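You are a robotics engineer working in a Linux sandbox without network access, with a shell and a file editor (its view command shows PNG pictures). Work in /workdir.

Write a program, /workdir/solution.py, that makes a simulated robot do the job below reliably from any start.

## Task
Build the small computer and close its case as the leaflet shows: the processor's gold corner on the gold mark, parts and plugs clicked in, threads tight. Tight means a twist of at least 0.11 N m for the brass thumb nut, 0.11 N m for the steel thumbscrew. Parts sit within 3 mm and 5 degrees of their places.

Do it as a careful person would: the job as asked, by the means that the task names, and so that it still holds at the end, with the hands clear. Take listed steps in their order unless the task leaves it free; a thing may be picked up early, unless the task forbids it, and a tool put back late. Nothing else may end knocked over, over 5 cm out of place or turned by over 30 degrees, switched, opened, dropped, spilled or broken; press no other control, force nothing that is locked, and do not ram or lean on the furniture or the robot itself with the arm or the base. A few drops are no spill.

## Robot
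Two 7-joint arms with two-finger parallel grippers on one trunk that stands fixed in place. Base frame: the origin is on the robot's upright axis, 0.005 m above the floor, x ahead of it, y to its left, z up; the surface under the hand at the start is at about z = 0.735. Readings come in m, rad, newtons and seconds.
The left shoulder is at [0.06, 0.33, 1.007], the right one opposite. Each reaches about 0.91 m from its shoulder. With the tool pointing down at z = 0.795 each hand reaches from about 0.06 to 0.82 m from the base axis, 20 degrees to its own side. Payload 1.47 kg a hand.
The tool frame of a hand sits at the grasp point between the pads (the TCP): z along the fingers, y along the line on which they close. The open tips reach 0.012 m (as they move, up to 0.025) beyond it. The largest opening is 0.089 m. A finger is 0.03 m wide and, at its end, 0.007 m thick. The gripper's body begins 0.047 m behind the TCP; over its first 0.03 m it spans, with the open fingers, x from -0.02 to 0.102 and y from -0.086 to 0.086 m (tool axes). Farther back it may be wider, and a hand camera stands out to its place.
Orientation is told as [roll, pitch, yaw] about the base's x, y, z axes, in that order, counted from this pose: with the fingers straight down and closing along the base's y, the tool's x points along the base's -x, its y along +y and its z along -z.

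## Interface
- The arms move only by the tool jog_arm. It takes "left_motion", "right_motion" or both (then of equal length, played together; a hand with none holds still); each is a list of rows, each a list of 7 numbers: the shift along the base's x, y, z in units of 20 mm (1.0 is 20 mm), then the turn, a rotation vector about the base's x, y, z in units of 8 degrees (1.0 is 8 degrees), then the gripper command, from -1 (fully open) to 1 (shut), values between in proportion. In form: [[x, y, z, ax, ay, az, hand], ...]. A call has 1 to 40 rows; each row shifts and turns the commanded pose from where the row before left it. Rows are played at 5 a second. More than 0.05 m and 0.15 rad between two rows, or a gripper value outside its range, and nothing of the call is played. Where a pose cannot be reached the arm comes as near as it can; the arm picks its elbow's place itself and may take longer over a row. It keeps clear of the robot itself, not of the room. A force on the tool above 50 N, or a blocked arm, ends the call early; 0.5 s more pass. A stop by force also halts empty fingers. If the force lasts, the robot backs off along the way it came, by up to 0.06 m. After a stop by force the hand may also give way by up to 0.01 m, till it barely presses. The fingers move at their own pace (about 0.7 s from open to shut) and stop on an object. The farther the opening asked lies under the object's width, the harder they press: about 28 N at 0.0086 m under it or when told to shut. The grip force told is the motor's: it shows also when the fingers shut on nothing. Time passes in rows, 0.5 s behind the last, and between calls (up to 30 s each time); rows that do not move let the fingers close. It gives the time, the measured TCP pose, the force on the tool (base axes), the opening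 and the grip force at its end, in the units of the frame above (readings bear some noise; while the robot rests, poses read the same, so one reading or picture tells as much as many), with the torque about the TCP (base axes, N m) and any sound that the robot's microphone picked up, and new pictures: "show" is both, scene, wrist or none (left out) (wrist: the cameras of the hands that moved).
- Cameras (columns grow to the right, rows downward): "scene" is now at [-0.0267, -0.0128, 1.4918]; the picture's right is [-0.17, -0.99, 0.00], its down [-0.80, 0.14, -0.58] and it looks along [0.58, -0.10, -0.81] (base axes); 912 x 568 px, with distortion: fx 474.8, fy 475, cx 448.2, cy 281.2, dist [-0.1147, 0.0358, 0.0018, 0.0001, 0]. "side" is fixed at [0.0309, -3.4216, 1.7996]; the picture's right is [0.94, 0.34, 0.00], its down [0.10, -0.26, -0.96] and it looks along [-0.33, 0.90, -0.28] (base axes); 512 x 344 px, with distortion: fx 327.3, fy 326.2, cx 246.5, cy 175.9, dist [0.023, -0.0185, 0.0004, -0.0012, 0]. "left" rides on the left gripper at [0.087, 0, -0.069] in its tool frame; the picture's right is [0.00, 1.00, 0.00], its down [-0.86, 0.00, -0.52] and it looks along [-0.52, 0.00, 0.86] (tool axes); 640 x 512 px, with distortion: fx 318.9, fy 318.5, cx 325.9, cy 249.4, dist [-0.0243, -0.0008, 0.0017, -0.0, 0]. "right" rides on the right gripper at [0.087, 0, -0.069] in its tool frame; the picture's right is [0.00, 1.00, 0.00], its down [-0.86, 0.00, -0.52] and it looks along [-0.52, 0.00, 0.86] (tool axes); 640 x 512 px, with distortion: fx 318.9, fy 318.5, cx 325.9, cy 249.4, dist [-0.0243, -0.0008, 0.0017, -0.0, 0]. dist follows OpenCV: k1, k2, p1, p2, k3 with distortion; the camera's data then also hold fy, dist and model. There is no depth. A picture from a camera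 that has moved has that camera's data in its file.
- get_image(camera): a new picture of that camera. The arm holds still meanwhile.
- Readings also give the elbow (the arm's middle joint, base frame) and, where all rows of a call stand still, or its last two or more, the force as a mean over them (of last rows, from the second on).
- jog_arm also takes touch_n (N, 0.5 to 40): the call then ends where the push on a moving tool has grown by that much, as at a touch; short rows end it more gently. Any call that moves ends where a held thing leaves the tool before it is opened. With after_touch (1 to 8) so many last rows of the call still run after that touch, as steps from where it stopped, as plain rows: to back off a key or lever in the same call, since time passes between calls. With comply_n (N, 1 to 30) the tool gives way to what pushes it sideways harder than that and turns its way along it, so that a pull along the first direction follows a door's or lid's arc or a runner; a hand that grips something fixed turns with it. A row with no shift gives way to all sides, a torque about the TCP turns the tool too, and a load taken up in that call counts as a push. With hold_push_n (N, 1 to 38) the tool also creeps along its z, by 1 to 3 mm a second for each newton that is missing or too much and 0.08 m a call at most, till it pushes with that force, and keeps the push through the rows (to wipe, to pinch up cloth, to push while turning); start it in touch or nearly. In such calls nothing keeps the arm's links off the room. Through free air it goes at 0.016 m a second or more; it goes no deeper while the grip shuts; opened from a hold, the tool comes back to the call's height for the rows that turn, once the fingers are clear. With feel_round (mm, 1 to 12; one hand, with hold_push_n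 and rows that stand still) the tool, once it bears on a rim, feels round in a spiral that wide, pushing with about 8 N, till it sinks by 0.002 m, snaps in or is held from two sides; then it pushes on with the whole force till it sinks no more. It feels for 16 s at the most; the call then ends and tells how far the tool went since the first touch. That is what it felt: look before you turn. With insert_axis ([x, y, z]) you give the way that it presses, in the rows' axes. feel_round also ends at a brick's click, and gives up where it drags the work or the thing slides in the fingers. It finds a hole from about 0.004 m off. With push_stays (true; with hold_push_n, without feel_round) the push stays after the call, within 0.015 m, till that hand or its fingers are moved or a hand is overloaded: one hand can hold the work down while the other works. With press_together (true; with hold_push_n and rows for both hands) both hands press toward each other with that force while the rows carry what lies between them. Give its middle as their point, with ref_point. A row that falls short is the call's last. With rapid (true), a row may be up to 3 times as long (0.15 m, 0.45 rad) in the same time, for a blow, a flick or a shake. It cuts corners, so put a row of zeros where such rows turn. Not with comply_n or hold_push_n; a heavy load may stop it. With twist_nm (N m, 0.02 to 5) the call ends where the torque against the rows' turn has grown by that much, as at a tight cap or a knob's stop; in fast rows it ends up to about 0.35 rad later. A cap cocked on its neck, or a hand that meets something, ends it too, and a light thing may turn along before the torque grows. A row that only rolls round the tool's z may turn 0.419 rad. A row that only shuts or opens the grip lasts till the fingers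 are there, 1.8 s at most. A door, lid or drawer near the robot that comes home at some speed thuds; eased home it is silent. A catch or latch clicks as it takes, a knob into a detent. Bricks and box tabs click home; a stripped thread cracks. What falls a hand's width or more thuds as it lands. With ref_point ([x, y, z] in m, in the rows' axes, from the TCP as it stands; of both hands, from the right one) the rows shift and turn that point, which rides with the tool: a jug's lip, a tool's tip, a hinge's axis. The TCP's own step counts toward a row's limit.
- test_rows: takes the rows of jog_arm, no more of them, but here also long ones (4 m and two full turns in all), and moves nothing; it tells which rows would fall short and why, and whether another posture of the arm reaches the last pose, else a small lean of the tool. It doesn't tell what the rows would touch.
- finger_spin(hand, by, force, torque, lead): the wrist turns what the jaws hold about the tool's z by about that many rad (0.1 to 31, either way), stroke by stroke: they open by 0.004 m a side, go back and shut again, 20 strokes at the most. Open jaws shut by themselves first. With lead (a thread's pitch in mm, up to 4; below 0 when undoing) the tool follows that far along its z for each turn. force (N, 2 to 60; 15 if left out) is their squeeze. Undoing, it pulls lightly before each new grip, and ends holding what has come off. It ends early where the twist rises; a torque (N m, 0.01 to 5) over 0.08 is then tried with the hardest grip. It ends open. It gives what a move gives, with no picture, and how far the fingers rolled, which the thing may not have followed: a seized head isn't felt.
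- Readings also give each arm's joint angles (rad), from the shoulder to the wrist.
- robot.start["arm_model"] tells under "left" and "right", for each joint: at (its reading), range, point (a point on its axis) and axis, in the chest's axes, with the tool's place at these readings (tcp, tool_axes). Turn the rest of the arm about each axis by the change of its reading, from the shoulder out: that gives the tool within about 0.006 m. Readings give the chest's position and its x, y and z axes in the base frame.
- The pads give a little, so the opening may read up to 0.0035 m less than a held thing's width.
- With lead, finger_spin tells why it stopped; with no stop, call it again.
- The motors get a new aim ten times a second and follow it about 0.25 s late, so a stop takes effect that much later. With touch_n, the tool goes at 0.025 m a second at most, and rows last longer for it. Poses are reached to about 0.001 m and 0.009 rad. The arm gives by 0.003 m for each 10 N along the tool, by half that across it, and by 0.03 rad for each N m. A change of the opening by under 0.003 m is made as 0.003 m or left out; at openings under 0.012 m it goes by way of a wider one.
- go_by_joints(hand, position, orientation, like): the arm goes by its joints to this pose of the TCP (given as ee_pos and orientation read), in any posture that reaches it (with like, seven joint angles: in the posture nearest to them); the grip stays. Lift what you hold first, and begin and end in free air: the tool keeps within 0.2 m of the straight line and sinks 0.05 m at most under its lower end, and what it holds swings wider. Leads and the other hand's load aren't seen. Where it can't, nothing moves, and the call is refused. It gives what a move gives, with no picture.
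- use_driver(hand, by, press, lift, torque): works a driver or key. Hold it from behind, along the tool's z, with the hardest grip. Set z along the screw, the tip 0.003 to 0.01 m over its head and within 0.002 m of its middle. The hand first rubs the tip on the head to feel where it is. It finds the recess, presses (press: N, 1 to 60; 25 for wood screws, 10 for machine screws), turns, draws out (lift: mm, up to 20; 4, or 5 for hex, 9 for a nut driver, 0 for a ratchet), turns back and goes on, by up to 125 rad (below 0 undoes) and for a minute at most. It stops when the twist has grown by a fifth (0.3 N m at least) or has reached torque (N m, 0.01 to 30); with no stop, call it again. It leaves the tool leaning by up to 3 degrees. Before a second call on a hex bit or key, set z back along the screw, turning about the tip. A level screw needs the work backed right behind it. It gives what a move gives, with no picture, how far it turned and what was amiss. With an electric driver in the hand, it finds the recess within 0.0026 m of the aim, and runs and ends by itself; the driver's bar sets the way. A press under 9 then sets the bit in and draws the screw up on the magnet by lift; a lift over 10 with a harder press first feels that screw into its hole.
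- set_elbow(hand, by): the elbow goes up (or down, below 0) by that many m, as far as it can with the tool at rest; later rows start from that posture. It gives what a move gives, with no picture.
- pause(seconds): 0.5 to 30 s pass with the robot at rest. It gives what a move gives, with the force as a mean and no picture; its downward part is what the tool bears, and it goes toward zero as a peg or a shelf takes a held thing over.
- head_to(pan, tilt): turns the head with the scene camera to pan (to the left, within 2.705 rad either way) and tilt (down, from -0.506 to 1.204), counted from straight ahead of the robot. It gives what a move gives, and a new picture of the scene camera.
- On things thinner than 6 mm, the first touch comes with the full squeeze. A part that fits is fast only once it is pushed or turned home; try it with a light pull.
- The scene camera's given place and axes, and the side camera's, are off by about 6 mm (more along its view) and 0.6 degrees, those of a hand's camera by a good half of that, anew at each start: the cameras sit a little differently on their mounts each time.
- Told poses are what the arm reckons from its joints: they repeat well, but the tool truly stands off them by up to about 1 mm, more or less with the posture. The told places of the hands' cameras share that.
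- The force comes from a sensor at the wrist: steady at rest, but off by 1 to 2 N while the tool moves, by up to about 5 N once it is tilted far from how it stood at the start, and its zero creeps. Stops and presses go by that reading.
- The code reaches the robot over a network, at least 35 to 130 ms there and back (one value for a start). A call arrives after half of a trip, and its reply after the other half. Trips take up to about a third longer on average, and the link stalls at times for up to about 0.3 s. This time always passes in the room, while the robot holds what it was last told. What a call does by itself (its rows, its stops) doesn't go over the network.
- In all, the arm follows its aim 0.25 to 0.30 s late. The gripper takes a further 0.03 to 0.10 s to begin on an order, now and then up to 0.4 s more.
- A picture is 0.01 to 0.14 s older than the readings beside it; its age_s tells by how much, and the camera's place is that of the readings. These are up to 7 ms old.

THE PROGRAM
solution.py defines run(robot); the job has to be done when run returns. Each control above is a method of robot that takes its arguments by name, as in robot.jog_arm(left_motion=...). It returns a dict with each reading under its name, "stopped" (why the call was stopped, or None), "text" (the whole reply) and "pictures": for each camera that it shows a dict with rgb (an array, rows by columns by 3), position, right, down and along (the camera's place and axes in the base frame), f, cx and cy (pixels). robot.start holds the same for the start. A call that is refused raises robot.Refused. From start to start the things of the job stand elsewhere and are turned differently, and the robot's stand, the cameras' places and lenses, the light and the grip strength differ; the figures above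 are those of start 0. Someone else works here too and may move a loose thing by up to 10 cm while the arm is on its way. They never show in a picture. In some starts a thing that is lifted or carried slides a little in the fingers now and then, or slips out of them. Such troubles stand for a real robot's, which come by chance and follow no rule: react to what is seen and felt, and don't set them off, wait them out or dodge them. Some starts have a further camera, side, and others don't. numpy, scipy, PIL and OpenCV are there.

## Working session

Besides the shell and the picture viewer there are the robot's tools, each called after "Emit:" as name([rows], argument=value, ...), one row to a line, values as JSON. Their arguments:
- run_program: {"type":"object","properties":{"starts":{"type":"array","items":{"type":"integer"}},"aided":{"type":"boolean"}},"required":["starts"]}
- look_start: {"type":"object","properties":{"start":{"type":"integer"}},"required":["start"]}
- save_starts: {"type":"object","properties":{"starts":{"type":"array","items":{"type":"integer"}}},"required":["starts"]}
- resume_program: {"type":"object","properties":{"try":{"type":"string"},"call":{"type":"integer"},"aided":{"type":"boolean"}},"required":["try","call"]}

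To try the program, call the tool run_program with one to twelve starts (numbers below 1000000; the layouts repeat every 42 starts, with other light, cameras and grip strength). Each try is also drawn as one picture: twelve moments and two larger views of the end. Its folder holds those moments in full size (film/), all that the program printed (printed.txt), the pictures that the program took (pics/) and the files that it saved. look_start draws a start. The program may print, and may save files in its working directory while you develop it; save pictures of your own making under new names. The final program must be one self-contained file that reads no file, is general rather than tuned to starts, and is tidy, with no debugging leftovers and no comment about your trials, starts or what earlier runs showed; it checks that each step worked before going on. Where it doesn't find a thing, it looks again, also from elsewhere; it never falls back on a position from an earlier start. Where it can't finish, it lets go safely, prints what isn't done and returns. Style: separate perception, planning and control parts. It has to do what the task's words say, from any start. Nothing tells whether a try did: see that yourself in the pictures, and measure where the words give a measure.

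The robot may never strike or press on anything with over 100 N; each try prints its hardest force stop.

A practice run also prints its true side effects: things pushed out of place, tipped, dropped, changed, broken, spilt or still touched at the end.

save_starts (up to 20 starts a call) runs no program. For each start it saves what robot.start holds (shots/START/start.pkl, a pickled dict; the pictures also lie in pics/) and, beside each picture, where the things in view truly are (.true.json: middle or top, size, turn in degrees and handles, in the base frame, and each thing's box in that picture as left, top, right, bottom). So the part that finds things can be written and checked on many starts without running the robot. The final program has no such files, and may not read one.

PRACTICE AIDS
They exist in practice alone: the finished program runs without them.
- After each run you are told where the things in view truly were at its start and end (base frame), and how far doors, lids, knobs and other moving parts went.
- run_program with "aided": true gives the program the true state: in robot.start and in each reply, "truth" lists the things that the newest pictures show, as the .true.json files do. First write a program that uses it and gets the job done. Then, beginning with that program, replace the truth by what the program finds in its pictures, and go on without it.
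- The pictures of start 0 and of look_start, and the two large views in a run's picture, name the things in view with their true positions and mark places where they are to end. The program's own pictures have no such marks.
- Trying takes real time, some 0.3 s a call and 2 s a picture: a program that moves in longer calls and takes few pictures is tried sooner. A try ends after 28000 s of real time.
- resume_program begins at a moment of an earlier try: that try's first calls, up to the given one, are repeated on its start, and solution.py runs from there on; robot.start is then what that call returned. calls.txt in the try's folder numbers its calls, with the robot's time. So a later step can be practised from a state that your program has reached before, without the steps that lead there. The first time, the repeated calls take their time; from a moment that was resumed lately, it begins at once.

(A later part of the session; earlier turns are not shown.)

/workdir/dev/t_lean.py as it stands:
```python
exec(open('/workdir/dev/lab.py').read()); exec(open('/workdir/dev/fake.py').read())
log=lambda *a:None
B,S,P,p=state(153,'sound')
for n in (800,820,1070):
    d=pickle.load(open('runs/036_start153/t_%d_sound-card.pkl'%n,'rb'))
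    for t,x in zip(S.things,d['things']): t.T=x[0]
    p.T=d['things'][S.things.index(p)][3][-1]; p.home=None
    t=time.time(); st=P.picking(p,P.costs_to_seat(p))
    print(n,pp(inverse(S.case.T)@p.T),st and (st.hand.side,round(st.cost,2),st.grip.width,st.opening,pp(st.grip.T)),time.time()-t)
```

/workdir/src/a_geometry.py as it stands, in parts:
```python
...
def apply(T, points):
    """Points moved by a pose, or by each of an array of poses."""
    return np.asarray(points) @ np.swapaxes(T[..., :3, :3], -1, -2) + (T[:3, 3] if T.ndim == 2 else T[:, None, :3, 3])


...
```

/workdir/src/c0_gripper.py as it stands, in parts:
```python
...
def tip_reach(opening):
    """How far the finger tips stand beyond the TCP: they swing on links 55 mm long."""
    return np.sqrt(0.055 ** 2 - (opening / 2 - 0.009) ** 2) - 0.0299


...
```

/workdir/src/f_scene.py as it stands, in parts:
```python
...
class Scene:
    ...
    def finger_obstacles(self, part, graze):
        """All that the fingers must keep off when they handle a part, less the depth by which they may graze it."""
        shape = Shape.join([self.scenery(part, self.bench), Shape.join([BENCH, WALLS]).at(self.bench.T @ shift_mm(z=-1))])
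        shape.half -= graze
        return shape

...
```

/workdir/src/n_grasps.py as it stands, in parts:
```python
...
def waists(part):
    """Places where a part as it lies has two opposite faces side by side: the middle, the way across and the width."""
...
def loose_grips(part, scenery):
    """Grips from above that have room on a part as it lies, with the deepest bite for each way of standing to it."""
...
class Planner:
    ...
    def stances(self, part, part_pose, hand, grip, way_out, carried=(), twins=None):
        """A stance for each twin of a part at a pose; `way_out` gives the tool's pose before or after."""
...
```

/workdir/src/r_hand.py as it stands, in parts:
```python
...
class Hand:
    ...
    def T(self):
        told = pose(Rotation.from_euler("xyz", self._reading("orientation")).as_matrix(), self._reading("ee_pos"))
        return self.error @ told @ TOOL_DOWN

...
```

```bash
cd /workdir; export OMP_NUM_THREADS=1; sed -n 61,70p src/c1_shapes.py; cat >> dev/t_lean.py <<'E'
print([( (m*1e3).round(),c.round(2),round(w*1e3,1)) for m,c,w in waists(p)])
sc=S.finger_obstacles(p,0)
for g in loose_grips(p,sc):
    sts=[(h.side[0],round(s.cost,1),round(s.opening*1e3)) for h in B.hands for s in P.stances(p,p.T,h,g,backward,[],p.twins[:1])]
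    print(round(g.width*1e3,1),round(g.cost,1),(apply(g.T,Z*tip_reach(g.width))*1e3).round(),g.T[:3,2].round(2),sts)
E
sed -i 's/(800,820,1070)/(800,)/' dev/t_lean.py; python3 dev/t_lean.py | sed 's/array//g' | cut -c1-900 | head -70
```

```text
def card_shape(colour, port_colour, tab):
    return Shape.of(box((-51.5, 50.6), 1.6, (8.5, 64.3), colour), box(span(-2, tab), 1.6, (0, 8.5), BRASS, sharp=False),
                    box((50.6, 51.6), (-16, 2), (8, 76), STEEL), box((32.6, 50.6), (-13.8, -0.8), (16, 56), port_colour),
                    box(span(-13.5, 16.2), (-2.3, -0.8), span(38, 16), BLACK))


def fan_shape():
    """The case fan, upright, with the struts of its hub toward +x."""
    face = spot(0, 0, 12.5, 56.6, (40, 65, 100)) + rod(0, 0, (12.5, 12.6), 25.2, WHITE, hard=False)
    for x, y in itertools.product((-25, 25), repeat=2):
800 [ 51.4 111.5  24.7  34.5   7.4   4.7] ('left', 8.45, 0.055799999999999995, 0.0737, ([ -39.2,   13.4,   36.4,  -90. ,    0. , -167.2])) 5.238531827926636
[(([42., -7., 36.]), ([1., 0., 0.]), 19.0), (([15., -1., 45.]), ([1., 0., 0.]), 73.2), (([42., -7., 22.]), ([1., 0., 0.]), 19.0), (([42., -7., 50.]), ([1., 0., 0.]), 19.0), (([42., -7., 36.]), ([0., 1., 0.]), 14.6), (([40., -7., 45.]), ([0., 1., 0.]), 14.6), (([42., -7., 22.]), ([0., 1., 0.]), 14.6), (([42., -7., 50.]), ([0., 1., 0.]), 14.6), (([42., -7., 36.]), ([0., 0., 1.]), 40.0), (([40., -1., 36.]), ([0., 0., 1.]), 40.0), (([-1., -0., 37.]), ([0., 1., 0.]), 1.6), (([-36.,  -0.,  36.]), ([0., 1., 0.]), 1.6), (([35., -7., 36.]), ([0., 1., 0.]), 14.6), (([-1.,  0., 32.]), ([0., 0., 1.]), 64.3), (([-36.,   0.,  36.]), ([0., 0., 1.]), 55.8), (([35.,  0., 36.]), ([0., 0., 1.]), 55.8), (([42., -7., 42.]), ([1., 0., 0.]), 19.0), (([42., -5., 44.]), ([1., 0., 0.]), 19.0), (([42.,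 -7., 18.]), ([1., 0., 0.]), 19.0), (([51., -7., 66.]), ([1., 0., 0.]), 1.0), (([51., -7., 42.]), ([0., 1., 0.]), 
55.8 1.5 [-34.  -8.  36.] [ 0.22 -0.98  0.  ] [('l', 0.8, 74), ('r', inf, 74)]
55.8 1.5 [-34.  -8.  36.] [ 0.22 -0.98  0.  ] [('l', 0.5, 74), ('r', inf, 74)]
55.8 2.1 [-46. -10.  36.] [ 0.22 -0.98  0.  ] [('l', 0.7, 74), ('r', inf, 74)]
55.8 2.1 [-46. -10.  36.] [ 0.22 -0.98  0.  ] [('l', 0.5, 74), ('r', inf, 74)]
55.8 2.1 [-24.  -1.  36.] [ 0.22 -0.98  0.  ] [('l', 0.8, 74), ('r', inf, 74)]
55.8 2.1 [-24.  -1.  36.] [ 0.22 -0.98  0.  ] [('l', 0.7, 74), ('r', inf, 74)]
55.8 1.7 [-33.  -7.  36.] [ 0.45 -0.89  0.  ] [('l', 0.6, 74), ('r', inf, 74)]
55.8 1.7 [-33.  -7.  36.] [ 0.45 -0.89  0.  ] [('l', 0.7, 74), ('r', inf, 74)]
55.8 2.3 [-45.  -9.  36.] [ 0.45 -0.89  0.  ] [('l', 4.4, 59), ('r', inf, 59)]
55.8 2.3 [-45.  -9.  36.] [ 0.45 -0.89  0.  ] [('l', 4.5, 59), ('r', inf, 59)]
55.8 2.3 [-22.  -2.  36.] [ 0.45 -0.89  0.  ] [('l', 0.6, 74), ('r', inf, 74)]
55.8 2.3 [-22.  -2.  36.] [ 0.45 -0.89  0.  ] [('l', 0.8, 74), ('r', inf, 74)]
55.8 1.7 [-36.  -8.  36.] [-0.02 -1.    0.  ] [('l', 0.6, 74), ('r', inf, 74)]
55.8 2.3 [-48.  -8.  36.] [-0.02 -1.    0.  ] [('l', 0.4, 74), ('r', inf, 74)]
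55.8 2.3 [-34.  -3.  36.] [ 0.6 -0.8  0. ] [('l', 0.7, 74), ('r', 1.0, 74)]
55.8 2.3 [-34.  -3.  36.] [ 0.6 -0.8  0. ] [('l', 0.7, 74), ('r', 1.0, 74)]
55.8 2.5 [-22.   1.  36.] [ 0.6 -0.8  0. ] [('l', 0.7, 74), ('r', 1.7, 74)]
55.8 2.5 [-22.   1.  36.] [ 0.6 -0.8  0. ] [('l', 0.7, 74), ('r', 1.7, 74)]
55.8 2.3 [-37.  -4.  36.] [-0.2  -0.98  0.  ] [('l', 1.5, 74), ('r', inf, 74)]
55.8 2.5 [-50.  -5.  36.] [-0.2  -0.98  0.  ] [('l', 1.2, 74), ('r', inf, 74)]
55.8 2.9 [-34.  -2.  36.] [ 0.72 -0.7   0.  ] [('l', 3.4, 60), ('r', 2.9, 60)]
55.8 2.9 [-34.  -2.  36.] [ 0.72 -0.7   0.  ] [('l', 3.4, 60), ('r', 2.9, 60)]
55.8 2.7 [-25.   6.  36.] [ 0.72 -0.7   0.  ] [('l', 0.9, 74), ('r', 0.4, 74)]
55.8 2.7 [-25.   6.  36.] [ 0.72 -0.7   0.  ] [('l', 0.9, 74), ('r', 0.5, 74)]
55.8 2.5 [-38.  -4.  36.] [-0.35 -0.94  0.  ] [('l', inf, 62), ('r', inf, 62)]
55.8 2.7 [-50.  -3.  36.] [-0.35 -0.94  0.  ] [('l', 2.7, 68), ('r', inf, 68)]
55.8 2.9 [-26.   7.  36.] [ 0.8 -0.6  0. ] [('l', inf, 59), ('r', 4.5, 59)]
55.8 2.9 [-26.   7.  36.] [ 0.8 -0.6  0. ] [('l', inf, 59), ('r', 4.3, 59)]
```

```bash
cd /workdir && ls && wc -l src/*.py && cat build.sh && ls runs | tail -15
```

```text
backups
build.sh
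dev
known
old
pics
runs
shots
solution.py
solution_backup_1647.py
src
start0
   125 src/a_geometry.py
   163 src/b_solids.py
    34 src/c0_gripper.py
   116 src/c1_shapes.py
   222 src/c2_parts.py
   216 src/d_vision.py
   184 src/e_detect.py
    91 src/ee_trace.py
   334 src/f_scene.py
    91 src/k_kinematics.py
   148 src/m_paths.py
   384 src/n_grasps.py
   189 src/r_hand.py
   671 src/s_skills.py
    28 src/t_job.py
  2996 total
#!/bin/bash
# usage: build.sh [dev-main.py] ; FINAL=1 strips #DEV lines
cd /workdir
python3 - "$@" <<'P'
import sys,glob,os
parts=[open(f).read().rstrip('\n') for f in sorted(glob.glob('src/*.py'))]
if os.environ.get('FINAL'):
    text='\n'.join(l for l in '\n\n\n'.join(parts).split('\n') if not l.endswith('#DEV'))+'\n'
    sys.path.insert(0,'dev'); import wrap; text=wrap.wrap(text)
else:
    text='\n\n\n'.join(parts+[open(f).read() for f in ['dev/devlog.py']+sys.argv[1:]])
open('solution.py','w').write(text); compile(text,'solution.py','exec')
P
035_start143
035_start144
035_start145
036_start146
036_start147
036_start148
036_start149
036_start150
036_start151
036_start152
036_start153
036_start154
036_start155
036_start156
036_start157
```

```bash
cd /workdir && cat src/n_grasps.py
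```

```text
APPROACH = 0.055
HOVER = 0.008
HAND_OVER_COST, SET_ASIDE_COST = 3.0, 11.0
CRAMPED_COST, DESPERATE_COST = 9.0, 15.0
STROKE = 1.6  # rad of one turning stroke on a thread
HOOD_LIFT, HOOD_TURNING_PLACE = 0.14, (0.56, -0.33)
GIVING_SLACK, TAKING_SLACK = 0.012, 0.018
EASY_REACH = 0.85  # from a shoulder
DRAG_GRIPS = (top_pinch(0 * Z, X, 0) + top_pinch(0 * Z, Y, 0)  # on a top at the origin, to be dragged along x
              + [grip for lean in (33, 43) for grip in pinch(-5 * bearing(0, 90 + lean), -bearing(0, lean), X, 0, lean / 60)])


@dataclass(eq=False)
class Stance:
    """How a hand stands to a part, and the opening that leaves its fingers room there."""
    hand: "Hand"
    grip: Grip
    twin: np.ndarray
    opening: float
    cost: float
    later: list = ()

    def tool(self, part_pose, back=0.0):
        return part_pose @ self.twin @ self.grip.backed(back)


def cheapest(stances):
    return min((stance for stance in stances if np.isfinite(stance.cost)), key=lambda stance: stance.cost, default=None)


def backward(T, distance):
    return T @ shift(z=-distance)


def upward(T, distance):
    return shift(z=1.3 * distance) @ T


def stroke_from(T):
    """The poses through which a stroke turns a part down its thread."""
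    return [T @ turn(-Z * STROKE * share) for share in (0.5, 1)]


def finger_room(poses, width, scenery):
    """The opening for a grip that passes through some tool poses, and a cost that grows as the room shrinks."""
    scenery = scenery.near(poses[0][:3, 3], 0.3)

    def free(opening, nudge=np.eye(4)):
        return all(gripper_shape(min(opening, WIDEST)).at(nudge @ T).clearance(scenery, 0.002) > 0.2 * MM for T in poses)

    slacks = list(itertools.takewhile(lambda slack: free(width + slack), np.array((0, 3, 5, 8, 12, 18, 26)) * MM))
    if len(slacks) < 2:
        return WIDEST, np.inf
    sideways = unit(np.cross(poses[0][:3, 1], Z))
    blocked = sum(not free(width + slacks[-1] / 2, shift(*sideways * step * MM)) for step in (-4, -1.5, 1.5, 4))
    opening = min(width + min(slacks[-1], MM + 0.65 * slacks[-1]), WIDEST)
    return opening, 0.15 * (7 - len(slacks)) ** 2 + 0.5 * blocked ** 2


def waists(part):
    """Places where a part as it lies has two opposite faces side by side: the middle, the way across and the width."""
    shape, up, found = part.shape[part.shape.hard], part.T[2, :3], {}
    for i in np.argsort(-np.prod(shape.half, 1))[:3]:
        R, half, centre = shape.R[i], shape.half[i], shape.centre[i]
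        closings = list(R.T)
        if shape.round[i]:
            level = unit(np.cross(R[:, 2], up + 0.01 * R[:, 0]))
            closings[:2] = axis_rotations(R[:, 2], np.array((0, -12, 12, -24, 24, -60, 60, 90)) * DEG) @ level
        closings = [way for way in closings if abs(way @ up) < 0.85]
        if part.has_lead:  # not across a lead
            closings = [way for way in closings if abs(way[2]) < 0.5]
        top = centre + up * (0.999 - shape[[i]].cast(centre + up, -up[None])[0])
        along = R[:, half.argmax()] * half.max()
        places = [centre, top] + [centre + share * along for share in (-0.7, 0.7) if half.max() > 0.012]
        for closing, place in itertools.product(closings, places):
            (near, _, facing_near), (far, _, facing_far) = (shape.cast(place + side * closing, -side * closing[None]) for side in (1, -1))
            if min(facing_near[0] @ closing, -facing_far[0] @ closing) > 0.98 and 2 - near[0] - far[0] < WIDEST - 0.01:
                middle = place + closing * (far - near) / 2
                cell = tuple(np.r_[middle * 400, np.abs(closing) * 20, closing @ up * 20].round())
                found[cell] = middle, closing, 2 - near[0] - far[0]
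    return found.values()


def loose_grips(part, scenery):
    """Grips from above that have room on a part as it lies, with the deepest bite for each way of standing to it."""
    def room(grip, slack, shape):
        return gripper_shape(grip.width + slack).at(grip.T).clearance(shape, 0.002)

    up, scenery = part.T[2, :3], scenery.near(part.T[:3, 3], 0.25).at(inverse(part.T))
    leans = [0] + [side * lean for lean in (0.25, 0.45, 0.65, 0.85) for side in (-1, 1)]
    for (middle, closing, width), lean, aside in itertools.product(waists(part), leans, (0, -12, 12)):
        along = unit(closing * (closing @ up) - up + lean * np.cross(closing, up))
        lever = np.linalg.norm(np.cross(middle - part.middle, up))
        for bite in (14, 8, 4, 2.5, 1.5):
            tips = middle / MM + bite * along + aside * np.cross(closing, along)
            cost = 3 / min(bite, 15 - abs(aside)) + 30 * lever + abs(lean)
            grips = [grip for grip in pinch(tips, along, closing, round(width / MM, 1), cost)
                     if all(room(grip, slack, scenery) > 0.2 * MM for slack in (3 * MM, 0))]
            if grips and room(grips[0], 1.5 * MM, part.shape) > 0.5 * MM:
                yield from grips
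                break


@functools.lru_cache(200)
def second_grips(part, grip):
    """The grips that have room on a part beside a first one: each with its twin, its opening and a cost."""
    def swept(width, slack):
        opened = gripper_shape(min(width + slack, WIDEST))
        return Shape.join([gripper_shape(width), opened, opened.at(shift(z=-0.025))])

    holding, found = swept(grip.width, GIVING_SLACK).at(grip.T), []
    for new in (*part.grips, *part.spare_grips):
        taking = swept(new.width, TAKING_SLACK).at(new.T)
        for twin in (twin for twin in part.twins if (twin @ new.T)[:3, 2] @ grip.T[:3, 2] < 0.3):
            room = taking.at(twin).clearance(holding, 0.005)
            if room > -0.5 * MM:
                cost = 4 * max(0, 1.5 - room / MM) - 50 * room
                found.append((new, twin, min(new.width + TAKING_SLACK, WIDEST), cost))
    return found


class Planner:
    """Chooses grips, viewpoints and routes for the hands as they stand in the scene."""

    def __init__(self, scene, hands):
        self.scene, self.hands = scene, hands
        self.failures = []  # the hands and tool poses at which a step went wrong
        self.graze = 0.0    # by how much the fingers may overlap the scenery, once they have found no room
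        self.parked = {hand: Reach(hand.kinematics, scene.obstacles()).posture([self.parking(hand)])[0] for hand in hands}

    @staticmethod
    def parking(hand):
        return facing(-Z, X, (0.4, 0.34 if hand.side == "left" else -0.43, 1.13))

    def partner(self, hand):
        return self.hands[hand is self.hands[0]]

    def blame(self, hand, T):
        """A cost that makes a hand stand otherwise where a step has gone wrong before."""
        return sum(1 + (gap(T, tool)[1] < 0.1) for other, tool in self.failures if other is hand and gap(T, tool)[0] < 0.12)

    def reach(self, hand, partner_joints=None, without=None, hands_meet=False, load=None):
        partner = self.partner(hand)
        joints = partner.joints if partner_joints is None else partner_joints
        places, radii = Reach(partner.kinematics, None, load=partner.load).balls(joints)
        count = len(partner.kinematics.ball_radii if hands_meet else radii)
        return Reach(hand.kinematics, self.scene.obstacles(hand.part, without), (places[:, :count], radii[:count]), load or hand.load, hand.refusals)

    def route_to(self, hand, joints):
        return self.reach(hand).route(hand.joints, joints, hand.trail)

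    def route(self, hand, poses):
        """Postures that lead to above the first pose, in a posture that suits them all; None if there are none."""
        reach = self.reach(hand, hands_meet=bool(self.partner(hand).part))
        joints, cost = reach.posture([reach.above(poses[0]), *poses], hand.joints)
        return self.route_to(hand, joints) if np.isfinite(cost) else None

    def is_free(self, part):
        """Whether a part can be swung about with the arm."""
        return not part.has_lead and part is not self.scene.hood and not part.engaged

    def carrying(self, part, start, end):
        """The poses through which a plug or the hood is carried straight; none for parts that swing with the arm."""
        if part.has_lead:
            return [shift(*self.scene.case.T[:3, :3] @ part.detour * MM) @ halfway(start, end), end]
        if part is not self.scene.hood:
            return []
        height, yaw = self.scene.level + HOOD_LIFT, wrap(yaw_of(end) - yaw_of(start))
        turning = [flat_pose(*HOOD_TURNING_PLACE, height, yaw_of(start) + angle) for angle in np.linspace(0, yaw, 6)]
        nearer = shift(*self.scene.case.T[:3, 0] * min(0, 0.62 - start[0, 3])) @ start
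        return [shift(z=0.04) @ start] + [shift(z=height - T[2, 3]) @ T for T in (nearer, *turning, end)] + [end]

    def stances(self, part, part_pose, hand, grip, way_out, carried=(), twins=None):
        """A stance for each twin of a part at a pose; `way_out` gives the tool's pose before or after."""
        scenery = self.scene.finger_obstacles(part, self.graze)
        load = None if grip in part.presses else part.bounds.at(inverse(grip.T))
        reach = self.reach(hand, self.parked[self.partner(hand)], part, load=load)
        for twin in twins or part.twins:
            T, *later = (pose @ twin @ grip.T for pose in (part_pose, *carried))
            if T[2, 2] < -0.3:
                opening, cost = finger_room([T, way_out(T, 0.02), way_out(T, APPROACH), *later], grip.width, scenery)
                if np.isfinite(cost):
                    cost += reach.posture([reach.above(way_out(T, APPROACH)), T, *later])[1]
                    yield Stance(hand, grip, twin, opening, cost + self.blame(hand, T) + 0.1 * grip.cost, later)

    def seating(self, part, hand, grip):
        """The best stance for setting a part into its seat with a grip."""
        if part.threaded and (grip.T[2, 2] > -0.87 or abs(grip.T[2, 1]) > 0.1):
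            return None
        seat = self.scene.case.T @ shift(z=part.drop) @ part.seat
        further = stroke_from(seat) if part.threaded else []
        if part.has_lead and not hand.part:
            further = self.carrying(part, seat, self.scene.case.T @ part.meeting)
        return cheapest(self.stances(part, seat, hand, grip, upward, further))

    def pressing(self, part):
        """The best stance for pressing on the top of a part that rests in its seat."""
        return cheapest(stance for hand, grip in itertools.product(self.hands, part.presses)
                        for stance in self.stances(part, self.scene.case.T @ part.seat, hand, grip, upward))

    def can_lay(self, hand, T):
        """Whether the hand can bring its part to a pose from above."""
        stances = self.stances(hand.part, shift(z=0.002) @ T, hand, hand.grip, upward, twins=hand.part.twins[:1])
        return cheapest(stances) is not None

    def free_place(self, hand):
        """A pose at which the held part touches the bench in a free place, or None. It is turned otherwise after each failure."""
        part, scene = hand.part, self.scene
        spots = apply(scene.case.T, [(x, y, 0.02) for x in np.arange(-0.17, 0.16, 0.03) for y in np.arange(-0.5, 0.52, 0.03)])
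        room = scene.obstacles(part, scene.bench).distance(spots) - part.size
        attitude = hand.aim if hand.aim[2, 2] < -0.7 else facing(-Z, X)
        costs = 0.05 * np.linalg.norm(spots - hand.aim[:3, 3], axis=1) - np.minimum(room, 0.06)
        held = Shape.join([part.shape, gripper_shape(hand.grip.width).at(hand.grip.T)])
        for spot in spots[np.argsort(costs)[:40]]:
            for way in turns(4):
                lying = pose((turn(Z * len(self.failures)) @ way @ attitude)[:3, :3], spot) @ inverse(hand.grip.T)
                lying = shift(z=scene.level - held.at(lying).corners()[:, 2].min()) @ lying
                if self.can_lay(hand, lying):
                    return lying
        return None

    def takings(self, part, giver, grip, costs):
        """The stances in which the other hand can take a part from a grip, with the costs from there on."""
        taker = self.partner(giver)
        if part.engaged or part.has_lead and giver.side == "left":
            return []
        return [Stance(taker, new, twin, opening, HAND_OVER_COST + new.cost + costs[taker, new] + cost)
                for new, twin, opening, cost in second_grips(part, grip) if np.isfinite(costs[taker, new])]

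    def costs_to_seat(self, part):
        """For each hand and grip, the cost of getting the part seated from there, by hand-overs if need be."""
        costs = {}
        for hand, grip in itertools.product(self.hands, (*part.grips, *part.spare_grips)):
            seating = self.seating(part, hand, grip) if grip in part.grips else None
            costs[hand, grip] = seating.cost if seating else np.inf
        for _ in range(2 if part.spare_grips else 0):
            costs = {key: min([cost, *(stance.cost for stance in self.takings(part, *key, costs))]) for key, cost in costs.items()}
        return costs

    def picking(self, part, costs):
        """The stance in which to pick a part up: with its own grips if they have room, else with any that has."""
        def rated(hand, grip, onward, twins):
            for stance in self.stances(part, part.T, hand, grip, backward, carried, twins):
                stance.cost += grip.cost + onward + 3 * abs(stance.tool(part.T)[2, 1])
                yield stance

        carried = self.carrying(part, part.T, self.scene.case.T @ (part.meeting if part.has_lead else part.seat))
        if self.scene.is_on_thread(part):
            carried = stroke_from(part.T)
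        twins = CELL_TURNS if part.shape is CELL and not part.home else part.twins
        best = cheapest(stance for key, cost in costs.items() if np.isfinite(cost) for stance in rated(*key, cost, twins))
        if part is self.scene.hood or best and best.cost < (SET_ASIDE_COST + 2 if carried else CRAMPED_COST - 1):
            return best
        scenery = self.scene.finger_obstacles(part, self.graze)
        grips = sorted(loose_grips(part, scenery), key=lambda grip: grip.cost + finger_room([part.T @ grip.T], grip.width, scenery)[1])
        loose = (stance for grip in grips for hand in self.hands for stance in rated(hand, grip, 1, part.twins[:1]) if np.isfinite(stance.cost))
        for count, stance in enumerate(itertools.islice(loose, 720 // len(part.twins))):
            if not best or stance.cost < best.cost:
                ways = [self.seating(part, stance.hand, stance.grip), *self.takings(part, stance.hand, stance.grip, costs)]
                stance.cost += min([SET_ASIDE_COST - 1, *(way.cost for way in ways if way)])
                best = cheapest([stance, best or stance])
            if count > 60 and best.cost < CRAMPED_COST:
                break
        return best

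    def dragging(self, part):
        """The stance for dragging a part by its top, a little way to where it has more room."""
        scene, placed = self.scene, part.placed
        scenery, points = scene.scenery(part, scene.bench), placed.inner_points(100)
        length = max(part.T[:3, :3].T * part.bounds.half.T * (1, 1, 0), key=np.linalg.norm)
        overlap = min(0, placed.clearance(scenery)) - 2.5 * MM

        def is_open(step):
            return (scene.bench.placed.distance(np.r_[(part.centre + 2 * step)[:2], scene.level]) < MM
                    and all(placed.at(shift(*share * step)).clearance(scenery) > overlap for share in (0.25, 0.5, 0.75, 1)))

        def gain(step):
            stretch = min(np.linalg.norm(part.centre + step - hand.kinematics.shoulder) for hand in self.hands)
            room = np.minimum(scenery.distance(points + step + 0.012 * Z), 0.04).mean()
            return room - 0.5 * max(0, stretch - EASY_REACH)

        steps = sorted((distance * way[:3, :3] @ unit(length) for distance in (0.045, 0.02) for way in turns(16)), key=gain, reverse=True)
        places = [part.centre + share * length for share in (0, -0.5, 0.5)]
        tops = [place + Z * (1 - min(2, *placed.cast(place + Z, -Z[None])[0])) for place in places]
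        for step, top in itertools.product(filter(is_open, steps), (top for top in tops if top[2] > scene.level)):
            frame = inverse(part.T) @ facing(Z, step, top)
            grips = [Grip(frame @ grip.T, 0, 10 * grip.cost) for grip in DRAG_GRIPS]
            stance = cheapest(stance for hand, grip in itertools.product(self.hands, grips)
                              for stance in self.stances(part, part.T, hand, grip, backward, [shift(*step) @ part.T], part.twins[:1]))
            if stance:
                return stance
        return None

    def picking_cost(self, part, hood_pose):
        """What it would cost to pick a part up and seat it if the hood stood at that pose."""
        hood = self.scene.hood
        hood.T, actual = hood_pose, hood.T
        stance, hood.T = self.picking(part, self.costs_to_seat(part)), actual
        return stance.cost if stance else np.inf

    def hood_removal(self, part):
        """The stance for taking the hood to a free place right of the case, away from a part."""
        hood, scenery = self.scene.hood, self.scene.scenery(self.scene.hood, self.scene.bench)
        places = [self.scene.case.T @ flat_pose(x, y, 0, yaw * DEG)
                  for x in (0, 0.05, -0.05, 0.1, 0.16) for y in (-0.43, -0.47, -0.39, -0.32) for yaw in (-90, 90)]
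        free = [shift(z=0.012) @ T for T in places if HOOD_BULK.at(T).clearance(scenery) > 0.015]
        free.sort(key=lambda T: -min(HOOD_BULK.at(T).distance(part.centre), 0.1))
        return cheapest(stance for T in free[:8] for grip in hood.grips
                        for stance in self.stances(hood, hood.T, self.hands[1], grip, backward, self.carrying(hood, hood.T, T)))

    def way_up(self, hand):
        """The pose above a hand at which it is clear of everything: drawn toward the shoulder if it is out of reach."""
        reach, inward = self.reach(hand), unit((hand.kinematics.shoulder - hand.aim[:3, 3]) * (1, 1, 0))
        poses = (reach.above(shift(*inward * distance) @ hand.aim) for distance in (0, 0.015, 0.03, 0.06))
        return next((T for T in poses if len(hand.kinematics.postures(T))), hand.aim)

    def meeting_poses(self, giver, taken, reach):
        """Poses in free air at which the held part could pass to a second tool pose in its frame, each with a cost."""
        given = giver.grip.T
        spread = facing(unit(given[:3, 2] - taken[:3, 2]), given[:3, 2] + taken[:3, 2] + 0.01 * given[:3, 0], giver.part.middle)
        toward_taker = facing(-Y if giver.side == "left" else Y, -Z) @ inverse(spread)
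        rolls = (0, -35, 35) if given[:3, 2] @ taken[:3, 2] > -0.9 else (0, -90, 90, 180)
        for (y, cost), yaw, roll in itertools.product(((0.2, 0), (0.08, 0.3)), (0, -35, 35), rolls):
            place = apply(self.scene.case.T, (-0.05, y, 0.06))
            T = shift(*place) @ turn(Z * yaw * DEG) @ turn(Y * roll * DEG) @ toward_taker
            T = max((reach.above(T @ tool) @ inverse(tool) for tool in (given, taken)), key=lambda raised: raised[2, 3])
            yield T, cost + 4 * (T[2, 3] - self.scene.level)

    def meeting(self, giver, taking):
        """The pose at which a part is best handed over, and its cost."""
        part, taken, case = giver.part, taking.tool(np.eye(4)), self.scene.case.T
        alone, best = Reach(giver.kinematics, self.scene.obstacles(part), load=giver.load), (None, np.inf)
        options = [(case @ part.meeting, 0)] if part.has_lead else self.meeting_poses(giver, taken, alone)
        for T, surcharge in options:
            joints, cost = alone.posture([T @ giver.grip.T, backward(T @ giver.grip.T, APPROACH)], giver.joints)
            cost += surcharge + self.blame(giver, T @ giver.grip.T) + self.blame(taking.hand, T @ taken)
            if cost < best[1]:
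                beside = self.reach(taking.hand, joints, part, hands_meet=True)
                before, onward = backward(T @ taken, 2 * APPROACH), self.carrying(part, T, case @ part.seat)
                way = [beside.above(before), before, *(later @ taken for later in (T, *onward))]
                best = min(best, (T, cost + beside.posture(way)[1]), key=lambda option: option[1])
        return best

    def route_to_see(self, hand, target, sights):
        """A route to the first sight of a target (direction, distance, camera sides) that the hand can get to."""
        partner = self.partner(hand)
        partner_reach = Reach(partner.kinematics, self.scene.obstacles())
        raised = partner_reach.posture([shift(z=0.04) @ partner.aim], partner.joints, 20)[0]
        reach = self.reach(hand, None if raised is None else np.array([partner.joints, raised]))
        for direction, distance, sides in sights:
            poses = [T for T in (tool_to_see(target, direction, distance, side) for side in sides) if reach.hand_room(T) > 0.022]
            joints, cost, T = min(((*reach.posture([T], hand.joints, backhand=0), T) for T in poses), key=lambda option: option[1], default=(0, np.inf, 0))
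            if cost < 1.3 and reach.room(joints).min() > 0.018:
                route = reach.route(hand.joints, joints, hand.trail, roundabout=False)
                if route:
                    return route
        return []

    def route_to_watch(self, holder):
        """A route to where the other hand's camera best tells where a held part is."""
        part, hand = holder.part, self.partner(holder)
        foot = part.T @ shift(z=part.depth / 2)
        scenery = Shape.join([self.scene.scenery(part), gripper_shape(holder.width).at(holder.T)])
        target, nearest = apply(part.T, part.middle * (1, 1, 0.5)), 0.19 + part.size

        def information(camera):
            edges = Edges(View.imagined(camera), part.placed, scenery, 3 + 30 * part.size)
            J = edges.jacobian(foot) * np.repeat((MM, DEG), 3) * edges.weight[:, None]
            return J.T @ J

        def doubt(direction):
            variances = np.diag(np.linalg.inv(known + information(facing(-direction, Z, target + direction * nearest))))
            toward_holder = unit(holder.kinematics.shoulder - target) - unit(hand.kinematics.shoulder - target)
            return variances @ (1, 1, 0.3, 0.1, 0.1, 0) * (1 + 6 * max(0, toward_holder @ direction))

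        def sides(direction):
            return [side * unit(np.cross(Z, direction)) - Z for side in (0, -1, 1, -9, 9)]

        known = information(holder.T @ CAMERA_ON_TOOL) + np.eye(6)
        directions = [bearing(azimuth, tilt) for azimuth in range(0, 360, 30) for tilt in (40, 58)]
        sights = [(value * (nearest + further) ** 2, direction, nearest + further)
                  for direction, value in zip(directions, map(doubt, directions)) for further in (0, 0.04, 0.09)]
        sights.sort(key=lambda sight: sight[0])
        return self.route_to_see(hand, target, [(way, distance, sides(way)) for _, way, distance in sights])
```

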